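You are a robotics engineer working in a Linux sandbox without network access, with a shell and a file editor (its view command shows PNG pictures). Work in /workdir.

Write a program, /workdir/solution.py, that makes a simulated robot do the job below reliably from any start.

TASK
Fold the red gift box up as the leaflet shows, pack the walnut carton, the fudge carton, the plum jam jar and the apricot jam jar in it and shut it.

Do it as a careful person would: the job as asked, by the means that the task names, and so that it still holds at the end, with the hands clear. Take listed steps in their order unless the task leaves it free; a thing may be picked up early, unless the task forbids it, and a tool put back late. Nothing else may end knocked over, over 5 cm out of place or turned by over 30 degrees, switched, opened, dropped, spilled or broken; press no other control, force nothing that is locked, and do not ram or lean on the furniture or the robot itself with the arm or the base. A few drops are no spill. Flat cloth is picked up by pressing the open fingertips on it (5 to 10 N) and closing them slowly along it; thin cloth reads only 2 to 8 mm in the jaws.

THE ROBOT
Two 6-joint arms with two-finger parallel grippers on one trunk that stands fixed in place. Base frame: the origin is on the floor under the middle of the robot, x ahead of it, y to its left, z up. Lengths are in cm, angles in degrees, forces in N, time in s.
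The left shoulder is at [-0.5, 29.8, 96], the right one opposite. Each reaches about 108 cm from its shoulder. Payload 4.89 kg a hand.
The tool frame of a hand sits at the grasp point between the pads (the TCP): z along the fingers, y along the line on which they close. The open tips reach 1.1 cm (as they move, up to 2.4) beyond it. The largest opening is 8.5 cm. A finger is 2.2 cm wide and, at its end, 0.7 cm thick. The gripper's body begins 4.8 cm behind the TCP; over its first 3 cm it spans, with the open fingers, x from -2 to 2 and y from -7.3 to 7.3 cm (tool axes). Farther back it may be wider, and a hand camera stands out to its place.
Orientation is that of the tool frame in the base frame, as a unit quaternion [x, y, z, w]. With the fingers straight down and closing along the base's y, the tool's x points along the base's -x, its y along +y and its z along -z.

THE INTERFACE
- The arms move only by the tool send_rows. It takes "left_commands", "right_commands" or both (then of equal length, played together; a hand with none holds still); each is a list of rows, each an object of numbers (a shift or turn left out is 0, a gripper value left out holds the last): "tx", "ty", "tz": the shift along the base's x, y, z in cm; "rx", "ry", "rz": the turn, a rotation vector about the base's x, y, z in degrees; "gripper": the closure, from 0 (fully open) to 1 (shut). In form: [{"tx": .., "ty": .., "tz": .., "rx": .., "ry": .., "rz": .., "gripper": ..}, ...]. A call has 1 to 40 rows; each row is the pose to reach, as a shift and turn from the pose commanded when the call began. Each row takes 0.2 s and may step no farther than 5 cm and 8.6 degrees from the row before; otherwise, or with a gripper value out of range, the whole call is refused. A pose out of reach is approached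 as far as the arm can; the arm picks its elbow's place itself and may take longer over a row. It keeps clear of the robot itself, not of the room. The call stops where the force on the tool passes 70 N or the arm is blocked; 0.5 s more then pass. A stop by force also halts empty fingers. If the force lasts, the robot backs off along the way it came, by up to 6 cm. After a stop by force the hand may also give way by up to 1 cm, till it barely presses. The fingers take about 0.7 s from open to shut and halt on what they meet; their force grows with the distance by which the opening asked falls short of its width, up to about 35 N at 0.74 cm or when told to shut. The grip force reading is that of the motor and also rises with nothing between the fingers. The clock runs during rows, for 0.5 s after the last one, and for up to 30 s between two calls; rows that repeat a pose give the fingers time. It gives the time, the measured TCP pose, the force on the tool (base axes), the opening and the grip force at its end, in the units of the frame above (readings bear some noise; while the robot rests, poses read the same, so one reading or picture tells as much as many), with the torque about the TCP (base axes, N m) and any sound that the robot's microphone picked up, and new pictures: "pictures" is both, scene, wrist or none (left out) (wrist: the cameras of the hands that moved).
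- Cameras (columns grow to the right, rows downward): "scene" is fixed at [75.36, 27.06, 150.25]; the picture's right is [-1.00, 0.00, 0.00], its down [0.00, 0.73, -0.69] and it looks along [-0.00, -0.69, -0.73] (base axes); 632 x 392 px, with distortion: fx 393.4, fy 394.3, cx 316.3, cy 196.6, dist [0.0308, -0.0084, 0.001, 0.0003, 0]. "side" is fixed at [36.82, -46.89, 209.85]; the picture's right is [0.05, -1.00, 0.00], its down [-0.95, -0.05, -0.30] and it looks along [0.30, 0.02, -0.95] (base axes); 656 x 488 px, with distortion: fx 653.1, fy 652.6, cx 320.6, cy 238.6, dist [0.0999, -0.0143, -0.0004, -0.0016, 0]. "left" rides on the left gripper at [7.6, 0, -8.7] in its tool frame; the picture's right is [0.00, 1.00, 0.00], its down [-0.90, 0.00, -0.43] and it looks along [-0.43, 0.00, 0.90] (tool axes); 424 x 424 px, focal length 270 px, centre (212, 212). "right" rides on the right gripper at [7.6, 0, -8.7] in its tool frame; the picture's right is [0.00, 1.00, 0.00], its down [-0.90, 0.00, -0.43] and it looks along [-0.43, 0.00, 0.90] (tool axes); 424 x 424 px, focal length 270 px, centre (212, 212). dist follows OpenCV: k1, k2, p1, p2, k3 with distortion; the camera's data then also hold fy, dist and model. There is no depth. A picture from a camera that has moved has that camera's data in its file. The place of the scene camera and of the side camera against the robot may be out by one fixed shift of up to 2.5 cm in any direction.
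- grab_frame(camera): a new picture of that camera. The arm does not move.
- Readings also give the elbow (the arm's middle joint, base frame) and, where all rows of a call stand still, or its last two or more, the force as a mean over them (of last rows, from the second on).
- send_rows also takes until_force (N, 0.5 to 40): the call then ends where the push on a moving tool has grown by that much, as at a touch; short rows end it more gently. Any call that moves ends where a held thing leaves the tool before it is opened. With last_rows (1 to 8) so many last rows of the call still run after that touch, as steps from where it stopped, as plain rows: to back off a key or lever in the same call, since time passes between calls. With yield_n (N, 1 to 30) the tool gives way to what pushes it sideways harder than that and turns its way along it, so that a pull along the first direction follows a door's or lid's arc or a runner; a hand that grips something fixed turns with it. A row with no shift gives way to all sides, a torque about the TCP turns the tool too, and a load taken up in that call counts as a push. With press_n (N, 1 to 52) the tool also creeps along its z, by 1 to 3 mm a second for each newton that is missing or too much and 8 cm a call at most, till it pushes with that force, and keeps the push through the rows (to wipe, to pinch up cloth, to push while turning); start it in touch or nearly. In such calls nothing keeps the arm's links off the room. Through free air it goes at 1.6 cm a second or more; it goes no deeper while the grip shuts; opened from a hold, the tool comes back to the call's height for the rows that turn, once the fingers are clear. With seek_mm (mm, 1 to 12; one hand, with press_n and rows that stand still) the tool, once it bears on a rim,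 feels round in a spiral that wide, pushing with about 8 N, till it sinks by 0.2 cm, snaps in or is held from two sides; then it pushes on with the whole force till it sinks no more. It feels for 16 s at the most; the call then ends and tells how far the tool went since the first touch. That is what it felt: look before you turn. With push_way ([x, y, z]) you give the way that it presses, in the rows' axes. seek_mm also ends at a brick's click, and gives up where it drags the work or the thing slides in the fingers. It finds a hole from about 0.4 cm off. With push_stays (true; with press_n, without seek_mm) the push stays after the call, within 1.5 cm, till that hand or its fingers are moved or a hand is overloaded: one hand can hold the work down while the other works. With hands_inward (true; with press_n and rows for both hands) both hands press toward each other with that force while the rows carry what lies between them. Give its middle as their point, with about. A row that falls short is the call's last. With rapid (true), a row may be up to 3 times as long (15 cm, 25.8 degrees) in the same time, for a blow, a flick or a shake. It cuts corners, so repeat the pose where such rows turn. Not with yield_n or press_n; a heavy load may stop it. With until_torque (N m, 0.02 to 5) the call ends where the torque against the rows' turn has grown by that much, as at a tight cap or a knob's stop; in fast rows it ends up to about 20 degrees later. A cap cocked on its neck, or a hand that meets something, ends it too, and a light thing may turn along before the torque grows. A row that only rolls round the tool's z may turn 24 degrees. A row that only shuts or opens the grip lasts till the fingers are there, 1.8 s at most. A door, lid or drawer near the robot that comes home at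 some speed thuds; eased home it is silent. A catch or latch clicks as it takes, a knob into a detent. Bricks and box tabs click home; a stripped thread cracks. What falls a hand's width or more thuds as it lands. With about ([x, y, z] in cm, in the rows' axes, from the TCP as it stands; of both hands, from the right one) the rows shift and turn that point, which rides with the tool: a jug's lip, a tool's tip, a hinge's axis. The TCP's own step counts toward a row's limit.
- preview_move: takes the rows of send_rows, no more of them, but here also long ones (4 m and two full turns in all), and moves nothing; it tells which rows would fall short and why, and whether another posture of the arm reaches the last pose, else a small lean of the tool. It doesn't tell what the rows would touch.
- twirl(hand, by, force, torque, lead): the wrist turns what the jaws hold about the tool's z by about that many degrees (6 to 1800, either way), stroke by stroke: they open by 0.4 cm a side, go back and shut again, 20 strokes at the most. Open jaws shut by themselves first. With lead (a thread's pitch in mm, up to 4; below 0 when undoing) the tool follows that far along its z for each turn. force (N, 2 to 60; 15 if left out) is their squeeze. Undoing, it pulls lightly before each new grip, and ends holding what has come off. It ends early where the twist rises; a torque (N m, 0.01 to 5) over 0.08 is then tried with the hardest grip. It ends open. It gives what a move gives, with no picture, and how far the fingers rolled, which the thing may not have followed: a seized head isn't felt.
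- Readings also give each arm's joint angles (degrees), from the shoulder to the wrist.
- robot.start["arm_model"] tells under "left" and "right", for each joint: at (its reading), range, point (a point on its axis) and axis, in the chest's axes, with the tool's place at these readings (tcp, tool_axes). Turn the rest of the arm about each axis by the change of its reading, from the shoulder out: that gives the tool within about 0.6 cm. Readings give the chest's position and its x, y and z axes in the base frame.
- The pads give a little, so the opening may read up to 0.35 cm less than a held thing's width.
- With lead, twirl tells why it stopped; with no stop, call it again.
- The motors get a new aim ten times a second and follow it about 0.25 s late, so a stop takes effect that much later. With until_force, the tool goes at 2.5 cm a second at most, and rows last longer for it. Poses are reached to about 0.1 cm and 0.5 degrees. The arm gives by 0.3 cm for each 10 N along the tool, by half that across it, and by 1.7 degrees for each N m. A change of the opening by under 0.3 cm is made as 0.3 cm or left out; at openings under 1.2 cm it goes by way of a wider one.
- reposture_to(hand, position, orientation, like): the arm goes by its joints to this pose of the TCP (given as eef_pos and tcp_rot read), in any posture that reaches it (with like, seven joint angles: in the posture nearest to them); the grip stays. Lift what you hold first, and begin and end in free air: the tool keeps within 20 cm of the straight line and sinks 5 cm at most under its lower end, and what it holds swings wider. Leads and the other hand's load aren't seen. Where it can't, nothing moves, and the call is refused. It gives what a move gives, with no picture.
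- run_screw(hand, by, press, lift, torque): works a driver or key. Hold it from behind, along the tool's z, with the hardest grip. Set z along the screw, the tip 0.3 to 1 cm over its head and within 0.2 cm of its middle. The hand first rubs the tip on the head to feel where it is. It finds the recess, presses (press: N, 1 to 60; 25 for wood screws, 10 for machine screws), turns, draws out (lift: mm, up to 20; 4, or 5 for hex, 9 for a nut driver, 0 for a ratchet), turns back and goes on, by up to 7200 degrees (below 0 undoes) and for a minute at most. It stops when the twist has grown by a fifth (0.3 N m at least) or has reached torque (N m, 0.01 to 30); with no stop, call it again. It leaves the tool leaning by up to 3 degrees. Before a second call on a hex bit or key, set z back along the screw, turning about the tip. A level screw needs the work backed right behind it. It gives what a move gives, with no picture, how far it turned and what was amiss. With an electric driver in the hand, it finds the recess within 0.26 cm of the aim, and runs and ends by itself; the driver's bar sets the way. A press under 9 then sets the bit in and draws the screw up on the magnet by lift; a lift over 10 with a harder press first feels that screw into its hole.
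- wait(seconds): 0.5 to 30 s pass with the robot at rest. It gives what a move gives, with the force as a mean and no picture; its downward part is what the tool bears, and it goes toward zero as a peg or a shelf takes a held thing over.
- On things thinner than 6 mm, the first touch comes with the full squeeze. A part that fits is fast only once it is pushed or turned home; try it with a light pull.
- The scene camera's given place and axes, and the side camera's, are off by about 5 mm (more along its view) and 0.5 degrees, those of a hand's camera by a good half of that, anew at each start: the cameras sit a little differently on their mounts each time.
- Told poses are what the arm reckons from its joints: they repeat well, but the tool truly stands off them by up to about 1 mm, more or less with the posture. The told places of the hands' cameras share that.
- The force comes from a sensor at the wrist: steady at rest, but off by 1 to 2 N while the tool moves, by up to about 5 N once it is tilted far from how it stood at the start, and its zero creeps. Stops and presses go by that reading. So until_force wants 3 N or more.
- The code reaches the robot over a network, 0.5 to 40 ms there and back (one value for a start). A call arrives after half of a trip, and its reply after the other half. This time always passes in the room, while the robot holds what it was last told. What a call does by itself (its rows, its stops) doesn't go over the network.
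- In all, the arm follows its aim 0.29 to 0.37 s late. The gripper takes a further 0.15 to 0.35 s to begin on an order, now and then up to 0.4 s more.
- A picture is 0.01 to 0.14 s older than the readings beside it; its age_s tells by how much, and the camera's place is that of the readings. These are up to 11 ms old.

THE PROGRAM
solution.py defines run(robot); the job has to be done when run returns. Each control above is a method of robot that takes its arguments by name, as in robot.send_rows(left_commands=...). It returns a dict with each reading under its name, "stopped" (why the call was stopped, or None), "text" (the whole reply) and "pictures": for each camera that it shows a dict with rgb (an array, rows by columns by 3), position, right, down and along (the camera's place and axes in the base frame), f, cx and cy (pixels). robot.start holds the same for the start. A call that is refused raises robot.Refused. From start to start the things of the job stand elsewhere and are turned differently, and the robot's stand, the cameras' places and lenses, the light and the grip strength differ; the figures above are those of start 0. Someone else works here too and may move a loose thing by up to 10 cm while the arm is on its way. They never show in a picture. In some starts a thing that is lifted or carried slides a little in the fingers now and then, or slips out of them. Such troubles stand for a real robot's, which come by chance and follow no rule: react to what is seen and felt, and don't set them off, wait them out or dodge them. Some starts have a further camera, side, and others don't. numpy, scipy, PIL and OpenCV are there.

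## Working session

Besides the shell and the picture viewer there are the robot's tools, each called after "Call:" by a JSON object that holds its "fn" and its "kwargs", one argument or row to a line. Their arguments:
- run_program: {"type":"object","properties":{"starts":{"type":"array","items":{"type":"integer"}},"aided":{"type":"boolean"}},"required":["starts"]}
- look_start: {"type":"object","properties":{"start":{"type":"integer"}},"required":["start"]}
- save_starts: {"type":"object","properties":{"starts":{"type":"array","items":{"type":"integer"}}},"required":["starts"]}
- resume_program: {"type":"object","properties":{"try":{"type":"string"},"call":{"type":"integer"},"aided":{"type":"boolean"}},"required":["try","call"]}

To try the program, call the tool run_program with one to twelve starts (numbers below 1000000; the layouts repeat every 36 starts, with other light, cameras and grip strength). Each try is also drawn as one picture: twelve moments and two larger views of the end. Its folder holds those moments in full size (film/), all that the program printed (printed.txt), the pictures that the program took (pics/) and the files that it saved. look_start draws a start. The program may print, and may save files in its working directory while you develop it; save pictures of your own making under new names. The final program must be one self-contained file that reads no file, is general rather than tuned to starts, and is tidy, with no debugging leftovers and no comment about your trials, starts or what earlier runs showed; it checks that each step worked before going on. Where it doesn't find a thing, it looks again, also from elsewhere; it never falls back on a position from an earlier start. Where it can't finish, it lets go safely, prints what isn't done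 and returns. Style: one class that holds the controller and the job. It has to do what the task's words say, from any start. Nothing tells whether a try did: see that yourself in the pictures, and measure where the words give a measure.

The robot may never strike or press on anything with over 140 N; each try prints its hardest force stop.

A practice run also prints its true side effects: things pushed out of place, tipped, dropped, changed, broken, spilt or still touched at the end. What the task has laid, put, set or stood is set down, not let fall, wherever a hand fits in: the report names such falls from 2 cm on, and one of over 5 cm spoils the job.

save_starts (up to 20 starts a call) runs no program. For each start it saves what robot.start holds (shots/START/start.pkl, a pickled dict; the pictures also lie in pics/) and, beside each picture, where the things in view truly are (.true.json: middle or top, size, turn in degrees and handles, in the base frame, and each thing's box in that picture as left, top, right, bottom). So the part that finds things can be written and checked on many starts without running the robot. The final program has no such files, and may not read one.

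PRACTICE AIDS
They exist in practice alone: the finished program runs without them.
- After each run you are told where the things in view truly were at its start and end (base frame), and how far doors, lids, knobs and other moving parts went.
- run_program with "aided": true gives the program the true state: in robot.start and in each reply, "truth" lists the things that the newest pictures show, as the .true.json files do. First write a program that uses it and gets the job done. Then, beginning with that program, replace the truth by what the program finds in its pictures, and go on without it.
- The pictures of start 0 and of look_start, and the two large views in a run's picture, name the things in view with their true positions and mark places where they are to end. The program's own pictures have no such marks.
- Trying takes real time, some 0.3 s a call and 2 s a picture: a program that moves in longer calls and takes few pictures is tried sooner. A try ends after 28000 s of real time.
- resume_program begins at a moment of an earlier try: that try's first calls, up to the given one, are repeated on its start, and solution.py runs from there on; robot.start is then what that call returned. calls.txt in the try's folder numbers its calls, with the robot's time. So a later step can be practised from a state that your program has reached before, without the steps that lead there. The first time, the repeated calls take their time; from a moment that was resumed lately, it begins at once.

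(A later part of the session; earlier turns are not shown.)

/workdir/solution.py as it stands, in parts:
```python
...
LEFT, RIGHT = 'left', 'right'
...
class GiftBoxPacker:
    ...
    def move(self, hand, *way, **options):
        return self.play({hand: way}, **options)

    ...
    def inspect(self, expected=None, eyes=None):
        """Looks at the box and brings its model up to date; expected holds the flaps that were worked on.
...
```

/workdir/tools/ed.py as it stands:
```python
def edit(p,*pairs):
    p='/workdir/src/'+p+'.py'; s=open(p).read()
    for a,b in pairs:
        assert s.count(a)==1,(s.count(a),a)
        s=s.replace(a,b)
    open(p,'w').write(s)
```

```bash
cd /workdir; grep -E " > |SEE|PEEK|!!|heard" runs/081_start121/log.txt | cut -c1-230
```

```text
#357 615s SEE 0.94 [ 69.26 -22.89   1.49] ([70.9, -22.8], 1.0) tip=42 fw=84/61 bw=41 lfe=62/64 lbe=64/62 low=48/48 lr=8/1 liw=9/15 lw=5 rfe=60/63 rbe=65 row=46/46 riw=17/16 rw=4
#358 619s > make_tray
#358 619s > close_right_side
#358 619s > crease_blank
#358 619s > right_blank
#366 633s SEE 0.77 [ 69.2  -22.88   1.39] ([69.3, -22.8], 1.0)  fw=69/61 bw=41/41 lfe=61/64 lbe=64/62 low=47 lr=9/1 liw=10/15 rfe=59/62 rbe=65/63 row=46 riw=18/16
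#366 633s > crease_outer_wall right
#389 677s SEE 0.88 [ 69.25 -22.81   1.35] ([69.3, -22.7], 1.0)  fw=55/53 bw=40 lfe=63/64 lbe=64/62 low=44/45 lr=7/0 liw=10/14 rfe=65/67 rbe=66/63 row=55/57 rr=4/1 riw=20/16
#389 677s > crease_outer_wall left
#410 718s SEE 0.87 [ 69.28 -22.84   1.36] ([69.3, -22.8], 1.0)  fw=53/51 bw=40 lfe=66/67 lbe=65/63 low=55/58 lr=13/1 liw=9/15 rfe=66/66 rbe=65/63 row=53/57 rr=6/1 riw=19/16
#410 718s > stand_walls_up
#423 746s > roll_side right
#426 750s SEE 0.92 [ 69.13 -22.7    1.62] ([69.2, -22.7], 2.0)  fw=90/88 bw=87/87 lid=-8/-8 lfe=83/87 lbe=84/88 low=54/50 lr=10/1 liw=7/15 rfe=83 rbe=84 row=47 riw=17
#430 764s > lock_side right
#434 770s   . {'press_n': 15} r[7] [ 69.94 -32.3   77.64] F[ 2.2 -0.3 13.5] g0.96 (lF[ 1.  1. 19.])  TEXT heard: click, click
#439 784s > close_left_side
#439 784s > roll_side left
#444 790s SEE 0.85 [ 69.71 -22.89   2.91] ([69.7, -22.8], 3.0)  fw=90/89 bw=89/88 lfe=83 lbe=84 low=43 lr=10 liw=7
#448 803s > lock_side left
#452 811s   . {'press_n': 15} l[7] [ 69.64 -13.33  77.62] F[-1.2  1.4 10. ] g0.99  TEXT heard: click, click
#467 835s SEE 0.90 [ 69.61 -22.75   2.21] ([69.6, -22.7], 2.0) 
#468 835s PEEK tray ([69.6, -22.7, 74.1], 2.0, 0) lfe=89.5 liw=87.7 lw=-1.3 low=89.6 lr=91.6 lid=-1.0 rfe=89.5 rw=1.1 rr=93.1 t=-0.0
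```

```bash
cd /workdir; PYTHONPATH=tools python3 - <<'E'
from ed import edit
edit('d_job',("""        self.move(RIGHT, (position + 5 * Z,), step=1.0)
        self.inspect()
""","""        self.move(RIGHT, (position + 5 * Z,), step=1.0)
        self.inspect({'front wall': 58, 'back wall': 40})
"""))
E
cat > dev/faults2.py <<'E'

FAULTS = [
 {'stand_walls_up': (6, 13), 'roll_side right': (1, 6)},
 {'roll_side left': (5, 5), 'move_tray': (3, 6)},
 {'start_wings': (7, 9)},
 {'shut_lid': (7, 11)},
]
E
PYTHONPATH=tools python3 - <<'E'
from ed import edit
edit('z_debug',("""        if name == 'fine_fit': r.agree""","""        if name == 'start_wings': r.step = 'shut_lid'
        if name == 'fine_fit': r.agree"""))
E
python3 tools/build.py; cat dev/faults2.py >> solution.py; mkdir -p dev/src_082; cp src/*.py dev/src_082
```

```text
unused: set()
```

Call:
{"fn": "run_program", "kwargs": {
  "starts": [126,127,128,129,130,131],
  "aided": true
}}

```text
start 126: the program ran to its end; ended at 1146 s after 605 calls; force stops 0; side effects: none; picture: runs/082_start126/film.png
truly, at the start (base frame, cm): red gift box middle [72.4, -31.4, 74.1], turned -78.0 degrees; walnut carton middle [85.1, -3.7, 75.1], turned -89.0 degrees; red gift box inside top [72.8, -31.3, 74.3], turned -78.0 degrees; fudge carton middle [89.4, -47.6, 75.1], turned -66.0 degrees; plum jam jar middle [66.3, 0.4, 76.0], turned -71.0 degrees; apricot jam jar middle [81.1, -60.6, 76.0], turned -128.0 degrees; red gift box right front ear middle [65.8, -45.3, 74.1], turned to -0.0 degrees (shut 90.0, open 0.0); red gift box right inner wall middle [76.6, -51.3, 74.1], turned to 0.0 degrees (shut 90.0, open 0.0); red gift box right wall top middle [75.8, -47.8, 74.1], turned to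 0.0 degrees (shut 90.0, open 0.0); red gift box right outer wall middle [75.1, -44.2, 74.1], turned to 0.0 degrees (shut 90.0, open 0.0); red gift box front wall middle [63.2, -33.3, 74.1], turned to 0.0 degrees (shut 90.0, open 0.0); red gift box left inner wall middle [68.2, -11.4, 74.1], turned to 0.0 degrees (shut 90.0, open 0.0); red gift box left wall top middle [68.9, -14.9, 74.1], turned to 0.0 degrees (shut 90.0, open 0.0); red gift box left front ear middle [60.7, -21.3, 74.1], turned to -0.0 degrees (shut 90.0, open 0.0); jar lid middle [72.5, 12.0, 75.3], turned 0.0 degrees; red gift box left outer wall middle [69.7, -18.5, 74.1], turned to 0.0 degrees (shut 90.0, open 0.0)
truly, at the end (base frame, cm): red gift box middle [73.2, -22.0, 74.1], turned -90.0 degrees; walnut carton middle [73.1, -16.9, 75.4], turned -89.0 degrees; red gift box inside top [73.6, -22.0, 74.3], turned -90.0 degrees; fudge carton middle [73.6, -27.2, 75.4], turned -91.0 degrees; plum jam jar middle [76.5, -22.0, 76.3], turned -102.0 degrees; apricot jam jar middle [70.8, -21.9, 76.3], turned -128.0 degrees; jar lid middle [72.5, 12.0, 75.3], turned 0.0 degrees; red gift box right wall top middle [73.3, -31.6, 80.7], turned to 90.9 degrees (shut 90.0, open 0.0); red gift box right front ear middle [69.8, -31.6, 77.4], turned to 89.5 degrees (shut 90.0, open 0.0); red gift box right outer wall middle [73.3, -31.9, 77.5], turned to 89.6 degrees (shut 90.0, open 0.0); red gift box right lid wing middle [73.4, -30.8, 78.1], turned to 89.1 degrees (shut 90.0, open 0.0); red gift box right inner wall middle [73.3, -31.2, 77.5], turned to 88.5 degrees (shut 90.0, open 0.0); red gift box right back ear middle [76.6, -31.5, 77.3], turned to 89.5 degrees (shut 90.0, open 0.0); airlock float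 middle [83.5, 15.5, 75.7], turned 0.0 degrees; red gift box lid middle [73.3, -22.0, 80.5], turned to 91.5 degrees (shut 90.0, open 0.0); red gift box front wall middle [67.0, -22.1, 77.4], turned to 89.3 degrees (shut 90.0, open 0.0)
truly, parts that move: red gift box right front ear turns from 90 (shut) to 0 (open) degrees: -0 at the start, -0 to 111.3 on the way, 89.5 at the end; red gift box right inner wall turns from 90 (shut) to 0 (open) degrees: 0 at the start, 0 to 105.2 on the way, 88.5 at the end; red gift box right wall top turns from 90 (shut) to 0 (open) degrees: 0 at the start, -0.1 to 99.5 on the way, 90.9 at the end; red gift box right outer wall turns from 90 (shut) to 0 (open) degrees: 0 at the start, -0.1 to 102.9 on the way, 89.6 at the end; red gift box front wall turns from 90 (shut) to 0 (open) degrees: 0 at the start, 0 to 105.5 on the way, 89.3 at the end; red gift box left inner wall turns from 90 (shut) to 0 (open) degrees: 0 at the start, 0 to 100.4 on the way, 88.1 at the end; red gift box left wall top turns from 90 (shut) to 0 (open) degrees: 0 at the start, -0.1 to 99.5 on the way, 92.3 at the end; red gift box left front ear turns from 90 (shut) to 0 (open) degrees: -0 at the start, -0 to 110.5 on the way, 89.5 at the end
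inject stand_walls_up #290 6 15
#290 !! stand_walls_up the arm met something
inject move_tray #383 1 1
#383 !! move_tray the arm met something
inject start_wings #527 2 25
#530 !! start_wings the arm met something
inject shut_lid #568 10 14
#568 !! shut_lid the arm met something
The gift box is folded, packed and shut.

start 127: the program ran to its end; ended at 1176 s after 667 calls; force stops 0; side effects: none; picture: runs/082_start127/film.png
truly, at the start (base frame, cm): red gift box middle [72.6, -30.6, 74.1], turned -108.0 degrees; walnut carton middle [103.0, -18.1, 75.1], turned -109.0 degrees; red gift box inside top [73.0, -30.7, 74.3], turned -108.0 degrees; fudge carton middle [91.6, -55.6, 75.1], turned -88.0 degrees; plum jam jar middle [70.0, 0.6, 76.0], turned -116.0 degrees; apricot jam jar middle [80.8, -60.4, 76.0], turned -129.0 degrees; red gift box right front ear middle [60.0, -39.4, 74.1], turned to -0.0 degrees (shut 90.0, open 0.0); red gift box right inner wall middle [66.3, -50.0, 74.1], turned to 0.0 degrees (shut 90.0, open 0.0); red gift box right wall top middle [67.4, -46.6, 74.1], turned to 0.0 degrees (shut 90.0, open 0.0); red gift box right outer wall middle [68.6, -43.1, 74.1], turned to 0.0 degrees (shut 90.0, open 0.0); red gift box front wall middle [63.6, -27.7, 74.1], turned to 0.0 degrees (shut 90.0, open 0.0); red gift box left front ear middle [67.5, -16.1, 74.1], turned to -0.0 degrees (shut 90.0, open 0.0); jar lid middle [72.5, 12.0, 75.3], turned 0.0 degrees; red gift box left inner wall middle [78.9, -11.2, 74.1], turned to 0.0 degrees (shut 90.0, open 0.0); red gift box left wall top middle [77.8, -14.6, 74.1], turned to 0.0 degrees (shut 90.0, open 0.0); red gift box right back ear middle [77.7,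 -45.1, 74.1], turned to 0.0 degrees (shut 90.0, open 0.0)
truly, at the end (base frame, cm): red gift box middle [72.5, -22.3, 74.1], turned -88.0 degrees; walnut carton middle [72.6, -17.2, 75.4], turned -86.0 degrees; fudge carton middle [73.2, -27.8, 75.4], turned -88.0 degrees; plum jam jar middle [75.8, -22.3, 76.3], turned -145.0 degrees; apricot jam jar middle [70.6, -22.5, 76.3], turned -127.0 degrees; sauerkraut jar middle [77.5, 27.0, 80.2], turned -90.0 degrees; red gift box right wall top middle [72.9, -31.8, 80.7], turned to 91.9 degrees (shut 90.0, open 0.0); red gift box right lid wing middle [72.3, -31.1, 81.1], turned to 88.5 degrees (shut 90.0, open 0.0); jar lid middle [72.5, 12.0, 75.3], turned 0.0 degrees; red gift box right front ear middle [69.4, -32.0, 77.3], turned to 89.5 degrees (shut 90.0, open 0.0); red gift box right outer wall middle [72.9, -32.2, 77.5], turned to 89.6 degrees (shut 90.0, open 0.0); red gift box right inner wall middle [72.8, -31.5, 77.5], turned to 87.5 degrees (shut 90.0, open 0.0); red gift box tuck flap middle [67.2, -22.5, 83.0], turned to 104.2 degrees (shut 90.0, open 0.0); red gift box right back ear middle [76.2, -31.7, 77.3], turned to 89.6 degrees (shut 90.0, open 0.0); airlock float middle [83.5, 15.5, 75.7], turned 0.0 degrees; red gift box lid middle [73.1, -22.3, 83.3], turned to 63.7 degrees (shut 90.0, open 0.0)
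truly, parts that move: red gift box right front ear turns from 90 (shut) to 0 (open) degrees: -0 at the start, -0 to 114.3 on the way, 89.5 at the end; red gift box right inner wall turns from 90 (shut) to 0 (open) degrees: 0 at the start, 0 to 102.3 on the way, 87.5 at the end; red gift box right wall top turns from 90 (shut) to 0 (open) degrees: 0 at the start, -0.1 to 99.5 on the way, 91.9 at the end; red gift box right outer wall turns from 90 (shut) to 0 (open) degrees: 0 at the start, -0.1 to 104.5 on the way, 89.6 at the end; red gift box front wall turns from 90 (shut) to 0 (open) degrees: 0 at the start, 0 to 104.8 on the way, 89.4 at the end; red gift box left front ear turns from 90 (shut) to 0 (open) degrees: -0 at the start, -0 to 112.4 on the way, 89.5 at the end; red gift box left inner wall turns from 90 (shut) to 0 (open) degrees: 0 at the start, 0 to 109.8 on the way, 85.6 at the end; red gift box left wall top turns from 90 (shut) to 0 (open) degrees: 0 at the start, 0 to 99.4 on the way, 94.7 at the end
inject stand_walls_up #314 3 3
#314 !! stand_walls_up the arm met something
inject move_tray #465 1 1
#465 !! move_tray the arm met something
inject start_wings #611 1 13
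#614 !! start_wings the arm met something
inject shut_lid #652 7 14
#652 !! shut_lid the arm met something
The gift box is folded, packed and shut.

start 128: the program ran to its end; ended at 1250 s after 673 calls; force stops 0; side effects: none; picture: runs/082_start128/film.png
truly, at the start (base frame, cm): red gift box middle [78.1, -25.3, 74.1], turned -96.0 degrees; walnut carton middle [97.3, -6.0, 75.1], turned -95.0 degrees; red gift box inside top [78.5, -25.3, 74.3], turned -96.0 degrees; fudge carton middle [86.6, -59.4, 75.1], turned -64.0 degrees; plum jam jar middle [65.4, -9.8, 76.0], turned -66.0 degrees; apricot jam jar middle [66.8, -53.8, 76.0], turned -69.0 degrees; jar lid middle [72.5, 12.0, 75.3], turned 0.0 degrees; red gift box left front ear middle [70.1, -12.1, 74.1], turned to -0.0 degrees (shut 90.0, open 0.0); red gift box right inner wall middle [76.1, -45.5, 74.1], turned to 0.0 degrees (shut 90.0, open 0.0); red gift box right front ear middle [67.6, -36.5, 74.1], turned to -0.0 degrees (shut 90.0, open 0.0); red gift box left inner wall middle [80.2, -5.0, 74.1], turned to 0.0 degrees (shut 90.0, open 0.0); red gift box right wall top middle [76.4, -42.0, 74.1], turned to 0.0 degrees (shut 90.0, open 0.0); red gift box left wall top middle [79.8, -8.5, 74.1], turned to 0.0 degrees (shut 90.0, open 0.0); airlock cap middle [83.5, 8.5, 74.8], turned 0.0 degrees; red gift box left outer wall middle [79.5, -12.2, 74.1], turned to 0.0 degrees (shut 90.0, open 0.0); sauerkraut jar middle [77.5, 27.0, 80.2], turned -90.0 degrees
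truly, at the end (base frame, cm): red gift box middle [73.4, -21.9, 74.1], turned -90.0 degrees; walnut carton middle [73.1, -16.8, 75.4], turned -89.0 degrees; red gift box inside top [73.8, -21.9, 74.3], turned -90.0 degrees; fudge carton middle [73.7, -27.1, 75.4], turned -88.0 degrees; plum jam jar middle [76.6, -21.9, 76.3], turned -93.0 degrees; apricot jam jar middle [70.7, -22.0, 76.3], turned -81.0 degrees; jar lid middle [72.5, 12.0, 75.3], turned 0.0 degrees; red gift box right wall top middle [73.3, -31.5, 80.8], turned to 90.0 degrees (shut 90.0, open 0.0); red gift box right lid wing middle [72.9, -30.7, 81.1], turned to 88.5 degrees (shut 90.0, open 0.0); red gift box right front ear middle [69.9, -31.4, 77.3], turned to 89.5 degrees (shut 90.0, open 0.0); red gift box right outer wall middle [73.3, -31.8, 77.5], turned to 89.6 degrees (shut 90.0, open 0.0); red gift box right inner wall middle [73.3, -31.1, 77.5], turned to 89.3 degrees (shut 90.0, open 0.0); red gift box right back ear middle [76.7, -31.5, 77.3], turned to 89.5 degrees (shut 90.0, open 0.0); red gift box tuck flap middle [68.0, -21.9, 82.9], turned to 103.9 degrees (shut 90.0, open 0.0); airlock float middle [83.5, 15.5, 75.7], turned 0.0 degrees; red gift box lid middle [74.0, -21.9, 83.3], turned to 64.3 degrees (shut 90.0, open 0.0)
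truly, parts that move: red gift box left front ear turns from 90 (shut) to 0 (open) degrees: -0 at the start, -0 to 112.4 on the way, 89.5 at the end; red gift box right inner wall turns from 90 (shut) to 0 (open) degrees: 0 at the start, 0 to 107.3 on the way, 89.3 at the end; red gift box right front ear turns from 90 (shut) to 0 (open) degrees: -0 at the start, -0 to 114.5 on the way, 89.5 at the end; red gift box left inner wall turns from 90 (shut) to 0 (open) degrees: 0 at the start, 0 to 109.6 on the way, 88.9 at the end; red gift box right wall top turns from 90 (shut) to 0 (open) degrees: 0 at the start, -0.1 to 99.6 on the way, 90 at the end; red gift box left wall top turns from 90 (shut) to 0 (open) degrees: 0 at the start, -0.1 to 99.4 on the way, 90.5 at the end; red gift box left outer wall turns from 90 (shut) to 0 (open) degrees: 0 at the start, -0.1 to 104.3 on the way, 89.6 at the end; red gift box right outer wall turns from 90 (shut) to 0 (open) degrees: 0 at the start, -0.1 to 104.8 on the way, 89.6 at the end
inject stand_walls_up #323 5 7
#323 !! stand_walls_up the arm met something
inject roll_side left #438 1 3
#438 !! roll_side left the arm met something
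inject start_wings #617 1 1
#620 !! start_wings the arm met something
inject shut_lid #658 2 14
#658 !! shut_lid the arm met something
The gift box is folded, packed and shut.

start 129: the program ran to its end; ended at 1652 s after 971 calls; force stops 0; side effects: none; picture: runs/082_start129/film.png
truly, at the start (base frame, cm): red gift box middle [73.3, -30.6, 74.1], turned -79.0 degrees; walnut carton middle [87.3, -6.7, 75.1], turned -71.0 degrees; red gift box inside top [73.7, -30.6, 74.3], turned -79.0 degrees; fudge carton middle [91.9, -52.4, 75.1], turned -79.0 degrees; plum jam jar middle [82.4, 1.5, 76.0], turned -117.0 degrees; apricot jam jar middle [68.4, -55.9, 76.0], turned -74.0 degrees; red gift box left inner wall middle [69.5, -10.6, 74.1], turned to 0.0 degrees (shut 90.0, open 0.0); red gift box left wall top middle [70.2, -14.1, 74.1], turned to 0.0 degrees (shut 90.0, open 0.0); red gift box left front ear middle [61.9, -20.3, 74.1], turned to -0.0 degrees (shut 90.0, open 0.0); jar lid middle [72.5, 12.0, 75.3], turned 0.0 degrees; red gift box left outer wall middle [70.9, -17.7, 74.1], turned to 0.0 degrees (shut 90.0, open 0.0); red gift box front wall middle [64.0, -32.4, 74.1], turned to 0.0 degrees (shut 90.0, open 0.0); red gift box left back ear middle [80.2, -16.9, 74.1], turned to 0.0 degrees (shut 90.0, open 0.0); airlock cap middle [83.5, 8.5, 74.8], turned 0.0 degrees; red gift box right front ear middle [66.4, -44.4, 74.1], turned to -0.0 degrees (shut 90.0, open 0.0); sauerkraut jar middle [77.5, 27.0, 80.2], turned -90.0 degrees
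truly, at the end (base frame, cm): red gift box middle [81.9, -22.7, 74.1], turned -98.0 degrees; walnut carton middle [80.7, -16.5, 75.4], turned -99.0 degrees; red gift box inside top [82.3, -22.8, 74.3], turned -98.0 degrees; fudge carton middle [78.9, -27.5, 75.4], turned -98.0 degrees; plum jam jar middle [84.0, -22.3, 76.3], turned -156.0 degrees; apricot jam jar middle [78.2, -21.3, 76.3], turned -81.0 degrees; jar lid middle [72.5, 12.0, 75.3], turned 0.0 degrees; red gift box right lid wing middle [82.3, -33.0, 85.7], turned to 56.2 degrees (shut 90.0, open 0.0); red gift box right wall top middle [80.5, -32.1, 80.7], turned to 92.6 degrees (shut 90.0, open 0.0); red gift box right front ear middle [77.1, -31.6, 77.3], turned to 89.5 degrees (shut 90.0, open 0.0); red gift box tuck flap middle [80.7, -22.5, 92.3], turned to 61.0 degrees (shut 90.0, open 0.0); red gift box right outer wall middle [80.4, -32.5, 77.5], turned to 89.6 degrees (shut 90.0, open 0.0); red gift box right inner wall middle [80.5, -31.8, 77.5], turned to 86.8 degrees (shut 90.0, open 0.0); red gift box right back ear middle [83.8, -32.6, 77.3], turned to 89.6 degrees (shut 90.0, open 0.0); airlock cap middle [83.5, 8.5, 74.8], turned 0.0 degrees
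truly, parts that move: red gift box left inner wall turns from 90 (shut) to 0 (open) degrees: 0 at the start, 0 to 109.8 on the way, 87.6 at the end; red gift box left wall top turns from 90 (shut) to 0 (open) degrees: 0 at the start, -0.1 to 99.2 on the way, 91.8 at the end; red gift box left front ear turns from 90 (shut) to 0 (open) degrees: -0 at the start, -0 to 114.7 on the way, 89.5 at the end; red gift box left outer wall turns from 90 (shut) to 0 (open) degrees: 0 at the start, -0.1 to 105.5 on the way, 89.6 at the end; red gift box front wall turns from 90 (shut) to 0 (open) degrees: 0 at the start, 0 to 104.6 on the way, 89.9 at the end; red gift box left back ear turns from 90 (shut) to 0 (open) degrees: 0 at the start, 0 to 109.3 on the way, 89.6 at the end; red gift box right front ear turns from 90 (shut) to 0 (open) degrees: -0 at the start, -0 to 112.6 on the way, 89.5 at the end; red gift box right inner wall turns from 90 (shut) to 0 (open) degrees: 0 at the start, 0 to 105.1 on the way, 86.8 at the end
inject roll_side right #315 20 36
#315 !! roll_side right the arm met something
inject roll_side left #381 6 36
#381 !! roll_side left the arm met something
inject start_wings #557 8 13
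#560 !! start_wings the arm met something
#585 !! start_wings a wing is not between the fingers
#604 !! start_wings a wing is not between the fingers
#623 !! start_wings a wing is not between the fingers
#633 !! shut_lid could not fold the wings in: a wing is not between the fingers
#654 !! start_wings the arm met something
#677 !! start_wings the arm met something
#702 !! start_wings the arm met something
#725 !! start_wings the arm met something
#737 !! shut_lid could not fold the wings in: the arm met something
#758 !! start_wings the arm met something
#781 !! start_wings the arm met something
#804 !! start_wings the arm met something
#827 !! start_wings the arm met something
#839 !! shut_lid could not fold the wings in: the arm met something
#864 !! start_wings the arm met something
#891 !! start_wings the arm met something
#916 !! start_wings the arm met something
#941 !! start_wings the arm met something
#953 !! shut_lid could not fold the wings in: the arm met something
#963 !! shut could not shut the lid: could not fold the wings in: the arm met something
Stopped: could not shut the lid: could not fold the wings in: the arm met something. Not done: shutting the box.

start 130: the program ran to its end; ended at 1554 s after 881 calls; force stops 0; side effects: none; picture: runs/082_start130/film.png
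truly, at the start (base frame, cm): red gift box middle [79.2, -33.7, 74.1], turned -93.0 degrees; walnut carton middle [98.5, -11.5, 75.1], turned -66.0 degrees; red gift box inside top [79.6, -33.7, 74.3], turned -93.0 degrees; fudge carton middle [90.4, -53.7, 75.1], turned -68.0 degrees; plum jam jar middle [70.7, 1.0, 76.0], turned -127.0 degrees; apricot jam jar middle [68.3, -59.4, 76.0], turned -78.0 degrees; jar lid middle [72.5, 12.0, 75.3], turned 0.0 degrees; red gift box right front ear middle [69.2, -45.5, 74.1], turned to -0.0 degrees (shut 90.0, open 0.0); airlock cap middle [83.5, 8.5, 74.8], turned 0.0 degrees; red gift box right inner wall middle [78.1, -54.1, 74.1], turned to 0.0 degrees (shut 90.0, open 0.0); red gift box right wall top middle [78.3, -50.5, 74.1], turned to 0.0 degrees (shut 90.0, open 0.0); airlock float middle [83.5, 15.5, 75.7], turned 0.0 degrees; red gift box right outer wall middle [78.5, -46.9, 74.1], turned to 0.0 degrees (shut 90.0, open 0.0); sauerkraut jar middle [77.5, 27.0, 80.2], turned -90.0 degrees; red gift box front wall middle [69.8, -33.2, 74.1], turned to 0.0 degrees (shut 90.0, open 0.0); red gift box left inner wall middle [80.2, -13.4, 74.1], turned to 0.0 degrees (shut 90.0, open 0.0)
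truly, at the end (base frame, cm): red gift box middle [67.4, -20.9, 74.1], turned -113.0 degrees; walnut carton middle [69.2, -15.9, 75.4], turned -114.0 degrees; red gift box inside top [67.7, -21.1, 74.3], turned -113.0 degrees; fudge carton middle [64.2, -26.3, 75.4], turned -118.0 degrees; plum jam jar middle [70.0, -22.8, 76.3], turned 171.0 degrees; apricot jam jar middle [64.3, -20.0, 76.3], turned -105.0 degrees; red gift box right lid wing middle [65.6, -31.5, 85.8], turned to 44.8 degrees (shut 90.0, open 0.0); red gift box right wall top middle [63.7, -29.7, 80.7], turned to 93.6 degrees (shut 90.0, open 0.0); jar lid middle [72.5, 12.0, 75.3], turned 0.0 degrees; red gift box right outer wall middle [63.6, -30.0, 77.5], turned to 89.6 degrees (shut 90.0, open 0.0); red gift box right back ear middle [66.9, -31.0, 77.3], turned to 89.5 degrees (shut 90.0, open 0.0); red gift box tuck flap middle [66.6, -20.6, 92.8], turned to 51.6 degrees (shut 90.0, open 0.0); red gift box right inner wall middle [63.8, -29.4, 77.5], turned to 85.7 degrees (shut 90.0, open 0.0); red gift box right front ear middle [60.5, -28.4, 77.3], turned to 89.5 degrees (shut 90.0, open 0.0); red gift box lid middle [71.1, -22.5, 86.4], turned to 21.3 degrees (shut 90.0, open 0.0); airlock float middle [83.5, 15.5, 75.7], turned 0.0 degrees
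truly, parts that move: red gift box right front ear turns from 90 (shut) to 0 (open) degrees: -0 at the start, -0 to 143.3 on the way, 89.5 at the end; red gift box right inner wall turns from 90 (shut) to 0 (open) degrees: 0 at the start, 0 to 110.3 on the way, 85.7 at the end; red gift box right wall top turns from 90 (shut) to 0 (open) degrees: 0 at the start, -0.1 to 99.5 on the way, 93.6 at the end; red gift box right outer wall turns from 90 (shut) to 0 (open) degrees: 0 at the start, -0.1 to 113 on the way, 89.6 at the end; red gift box front wall turns from 90 (shut) to 0 (open) degrees: 0 at the start, 0 to 105.8 on the way, 89.7 at the end; red gift box left inner wall turns from 90 (shut) to 0 (open) degrees: 0 at the start, 0 to 105.1 on the way, 85 at the end; red gift box left front ear turns from 90 (shut) to 0 (open) degrees: -0 at the start, -0 to 110.4 on the way, 89.5 at the end; red gift box left wall top turns from 90 (shut) to 0 (open) degrees: 0 at the start, -0.2 to 99.4 on the way, 94.4 at the end
inject roll_side right #331 1 2
#331 !! roll_side right the arm met something
inject move_tray #452 1 2
#452 !! move_tray the arm met something
inject start_wings #596 1 3
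#596 !! start_wings the arm met something
inject shut_lid #635 2 4
#635 !! shut_lid the arm met something
#659 !! start_wings a wing is not between the fingers
#678 !! start_wings a pose was out of reach
#702 !! start_wings a wing is not between the fingers
#738 !! shut_lid the lid caught on the way
#774 !! shut_lid the lid caught on the way
#795 !! start_wings a wing is not between the fingers
#815 !! start_wings a wing is not between the fingers
#835 !! start_wings a wing is not between the fingers
#855 !! start_wings a wing is not between the fingers
#865 !! shut_lid could not fold the wings in: a wing is not between the fingers
#875 !! shut could not shut the lid: could not fold the wings in: a wing is not between the fingers
Stopped: could not shut the lid: could not fold the wings in: a wing is not between the fingers. Not done: shutting the box.

start 131: the program ran to its end; ended at 1204 s after 683 calls; force stops 0; side effects: none; picture: runs/082_start131/film.png
truly, at the start (base frame, cm): red gift box middle [74.9, -33.4, 74.1], turned -89.0 degrees; walnut carton middle [89.9, -7.4, 75.1], turned -56.0 degrees; red gift box inside top [75.3, -33.4, 74.3], turned -89.0 degrees; fudge carton middle [90.1, -54.4, 75.1], turned -121.0 degrees; plum jam jar middle [72.9, -1.8, 76.0], turned -112.0 degrees; apricot jam jar middle [82.6, -64.6, 76.0], turned -104.0 degrees; red gift box right front ear middle [65.8, -45.8, 74.1], turned to -0.0 degrees (shut 90.0, open 0.0); red gift box front wall middle [65.5, -33.5, 74.1], turned to 0.0 degrees (shut 90.0, open 0.0); red gift box right outer wall middle [75.1, -46.5, 74.1], turned to 0.0 degrees (shut 90.0, open 0.0); red gift box right wall top middle [75.2, -50.2, 74.1], turned to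 0.0 degrees (shut 90.0, open 0.0); red gift box right inner wall middle [75.2, -53.7, 74.1], turned to 0.0 degrees (shut 90.0, open 0.0); jar lid middle [72.5, 12.0, 75.3], turned 0.0 degrees; red gift box left front ear middle [65.4, -21.3, 74.1], turned to -0.0 degrees (shut 90.0, open 0.0); red gift box left inner wall middle [74.5, -13.0, 74.1], turned to 0.0 degrees (shut 90.0, open 0.0); red gift box left wall top middle [74.6, -16.6, 74.1], turned to 0.0 degrees (shut 90.0, open 0.0); red gift box right back ear middle [84.4, -45.5, 74.1], turned to 0.0 degrees (shut 90.0, open 0.0)
truly, at the end (base frame, cm): red gift box middle [73.4, -22.0, 74.1], turned -90.0 degrees; walnut carton middle [73.2, -16.8, 75.4], turned -89.0 degrees; red gift box inside top [73.8, -22.0, 74.3], turned -90.0 degrees; fudge carton middle [73.6, -27.3, 75.4], turned -91.0 degrees; plum jam jar middle [76.7, -22.0, 76.3], turned -148.0 degrees; apricot jam jar middle [70.9, -22.0, 76.3], turned -104.0 degrees; sauerkraut jar middle [77.5, 27.0, 80.2], turned -90.0 degrees; jar lid middle [72.5, 12.0, 75.3], turned 0.0 degrees; red gift box right wall top middle [73.4, -31.5, 80.7], turned to 90.4 degrees (shut 90.0, open 0.0); red gift box right front ear middle [70.0, -31.5, 77.4], turned to 89.5 degrees (shut 90.0, open 0.0); red gift box right outer wall middle [73.4, -31.8, 77.5], turned to 89.6 degrees (shut 90.0, open 0.0); red gift box right lid wing middle [73.5, -30.7, 78.1], turned to 89.1 degrees (shut 90.0, open 0.0); red gift box right inner wall middle [73.4, -31.1, 77.5], turned to 89.0 degrees (shut 90.0, open 0.0); red gift box right back ear middle [76.7, -31.5, 77.3], turned to 89.6 degrees (shut 90.0, open 0.0); airlock float middle [83.5, 15.5, 75.7], turned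 0.0 degrees; red gift box lid middle [73.5, -22.0, 80.5], turned to 91.2 degrees (shut 90.0, open 0.0)
truly, parts that move: red gift box right front ear turns from 90 (shut) to 0 (open) degrees: -0 at the start, -0 to 111.9 on the way, 89.5 at the end; red gift box front wall turns from 90 (shut) to 0 (open) degrees: 0 at the start, 0 to 105.4 on the way, 89.3 at the end; red gift box right outer wall turns from 90 (shut) to 0 (open) degrees: 0 at the start, -0.1 to 103 on the way, 89.6 at the end; red gift box right wall top turns from 90 (shut) to 0 (open) degrees: 0 at the start, -0.1 to 99.5 on the way, 90.4 at the end; red gift box right inner wall turns from 90 (shut) to 0 (open) degrees: 0 at the start, 0 to 110.3 on the way, 89 at the end; red gift box left front ear turns from 90 (shut) to 0 (open) degrees: -0 at the start, -0 to 111.7 on the way, 89.5 at the end; red gift box left inner wall turns from 90 (shut) to 0 (open) degrees: 0 at the start, 0 to 108.7 on the way, 87.9 at the end; red gift box left wall top turns from 90 (shut) to 0 (open) degrees: 0 at the start, -0.1 to 99.5 on the way, 92.5 at the end
inject roll_side right #338 2 6
#338 !! roll_side right the arm met something
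inject move_tray #479 1 1
#479 !! move_tray the arm met something
inject start_wings #608 1 1
#611 !! start_wings the arm met something
inject shut_lid #646 1 2
#646 !! shut_lid the arm met something
The gift box is folded, packed and shut.
```

```bash
cd /workdir; ls; wc -l src/*; cat src/a_head.py
```

```text
__pycache__
dev
dev_aided_backup
pics
runs
shots
solution.py
src
start0
tools
view
  129 src/a_head.py
  160 src/b_motion.py
  310 src/c_vision.py
  650 src/d_job.py
   88 src/z_debug.py
 1337 total
"""Folds the red gift box, packs two cartons and two jam jars in it and shuts it.

Lengths are in cm, angles in degrees, forces in N. The box has its own frame: its origin is
on the table under the middle of the bottom, u runs toward the lid, v to the left and w up.
"""
import math
import re

import cv2
import numpy as np
from scipy.optimize import least_squares
from scipy.spatial.transform import Rotation

LEFT, RIGHT = 'left', 'right'
HANDS = (LEFT, RIGHT)
SIDE = {LEFT: 1, RIGHT: -1}
OTHER = {LEFT: RIGHT, RIGHT: LEFT}
X, Y, Z = np.eye(3)
DOWN = np.diag([-1.0, 1.0, -1.0])

STILL = (None,)
OPEN, SHUT = 8.52, 0.0

TIP = 2.42                                  # the shut fingertips beyond the TCP
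FINGER = 1.1                                # half a finger's width
STIFFNESS = np.array([66.0, 66.0, 33.0])    # of the arm along the tool's axes, N per cm
CAMERA_AT = np.array([7.6, 0.0, -8.7])      # a hand's camera in its tool frame
CAMERA_AXES = Rotation.from_euler('zy', [90, -25.5], degrees=True).as_matrix()

TABLE = 74.0
CARD = 0.27
HALF = CARD / 2
WORK_PLACE = dict(x=68.0, y=-23.0, yaw=0.0)  # where both arms reach all of the blank
TRAY_PLACE = dict(x=73.0, y=-22.0, yaw=0.0)  # where both have room in front of the lid
STAND_BY = {LEFT: np.array([55.0, 25.0, 104.0]), RIGHT: np.array([58.0, -55.0, 104.0])}
SHELF = [np.array([x, y], float) for y in (-78, -69) for x in (65, 74, 83)]  # spots for goods that are in the way

# Sights that cover the table: the camera's place, the point it looks at and its roll.
SURVEY = [
    ((66, -50, 116), (86, -52, TABLE), 0),
    ((78, -24, 116), (80, -42, TABLE), -75),
    ((66, -18, 114), (92, -12, TABLE), 0),
    ((68, -42, 116), (80, -15, TABLE), 75),
    ((68, -32, 116), (86, -32, TABLE), 0),
]

# Where the hands' cameras go, from the middle of the box, to see its flaps.
BLANK_EYES = {LEFT: (-6, 20, 38), RIGHT: (-6, -20, 38)}
TRAY_EYES = {LEFT: (-12, 20, 40), RIGHT: (-12, -20, 40)}
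LID_EYES = {LEFT: (-7, 26, 33), RIGHT: (-20, -8, 34)}
IN_SIGHT = ((66, -28, TABLE), (74, -14, TABLE))  # how far they can follow the box


def vec(*values):
    return np.array(values, float)


def unit(v):
    return np.asarray(v, float) / np.linalg.norm(v)


def heading(angle):
    return vec(math.cos(math.radians(angle)), math.sin(math.radians(angle)))


def turn(axis, angle):
    """Rotation matrix about an axis."""
    return cv2.Rodrigues(unit(axis) * math.radians(angle))[0]


def tool_axes(fingers, closing):
    """Tool orientation from the direction of the fingers and the line on which they close."""
    z = unit(fingers)
    y = unit(closing - z * (closing @ z))
    return np.column_stack([np.cross(y, z), y, z])


def tip_length(gap):
    """How far the fingertips reach beyond the TCP at an opening."""
    return math.sqrt(5.7 ** 2 - (gap / 2 - 0.55) ** 2) - 3.25


def closure(gap):
    return float(np.interp(gap, [0, 2.08, 4.28, 6.4, 8.52], [1, 0.75, 0.5, 0.25, 0]))


def cutting_plan():
    """The flat blank: panel -> (parent, point on the crease, outward direction, outline)."""
    def mirror(points):
        return points + [(u, -v) for u, v in points[::-1]]

    plan = {
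        'bottom': (None, None, None, mirror([(-6.15, 9.8), (6.15, 9.8)])),
        'front wall': ('bottom', (-6.15, 0), (-1, 0), mirror([(-6.15, 9.5), (-12.7, 9.5)])),
        'back wall': ('bottom', (6.15, 0), (1, 0), mirror([(6.15, 9.5), (12.7, 9.5)])),
        'lid': ('back wall', (12.7, 0), (1, 0), mirror([(12.7, 8.7), (24.7, 8.7)])),
        'tuck': ('lid', (24.7, 0), (1, 0), mirror([(24.7, 8.2), (28.6, 8.2), (30.0, 7.6), (30.6, 6.2)])),
    }
    ear = [(6.4, 9.5), (12.45, 9.5), (12.25, 12.7), (10.9, 15.15), (6.4, 15.15)]
    wing = [(12.9, 8.7), (13.7, 10.7), (15.65, 12.7), (18.1, 14.35), (21.9, 14.35), (24.0, 8.7)]
    for hand, s in SIDE.items():
        for name, parent, crease, outline in (
                ('front ear', 'front wall', 9.5, [(-u, v) for u, v in ear]),
                ('back ear', 'back wall', 9.5, ear),
                ('outer wall', 'bottom', 9.8, [(-6.25, 9.8), (6.25, 9.8), (6.25, 16.43), (-6.25, 16.43)]),
                ('rim', f'{hand} outer wall', 16.43, [(-6.25, 16.43), (6.25, 16.43), (6.25, 17.12), (-6.25, 17.12)]),
                ('inner wall', f'{hand} rim', 17.12, [(-5.8, 17.12), (5.8, 17.12), (5.55, 23.45), (-5.55, 23.45)]),
                ('wing', 'lid', 8.7, wing)):
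            plan[f'{hand} {name}'] = (parent, (0, crease * s), (0, s), [(u, v * s) for u, v in outline])
    return plan


PANELS = cutting_plan()
FLAPS = [name for name in PANELS if name != 'bottom']
TRAY = [name for name in FLAPS if name.split()[-1] in ('wall', 'ear', 'rim')]
PLACE = ['x', 'y', 'yaw']

# name -> (range of hues, least saturations to try, size, height at which the colour begins)
GOODS = {
    'walnut carton': ((80, 170), (0.2, 0.13, 0.08), (7.5, 4.5, 2.2), 0.0),
    'fudge carton': ((31, 65), (0.45, 0.36, 0.28), (7.5, 4.5, 2.2), 0.0),
    'plum jam jar': ((250, 310), (0.28, 0.18), (4.2, 4.2, 4.1), 3.1),
    'apricot jam jar': ((13, 35), (0.6, 0.5, 0.4), (4.2, 4.2, 4.1), 2.4),
}
PACKED_U = dict(zip(GOODS, (0.4, 0.4, 3.0, -2.2)))
CARTON_V = 5.2  # the cartons lie on either side of the jars, with a gap at the wall for the lid's wing


class GiftBoxPacker:
```

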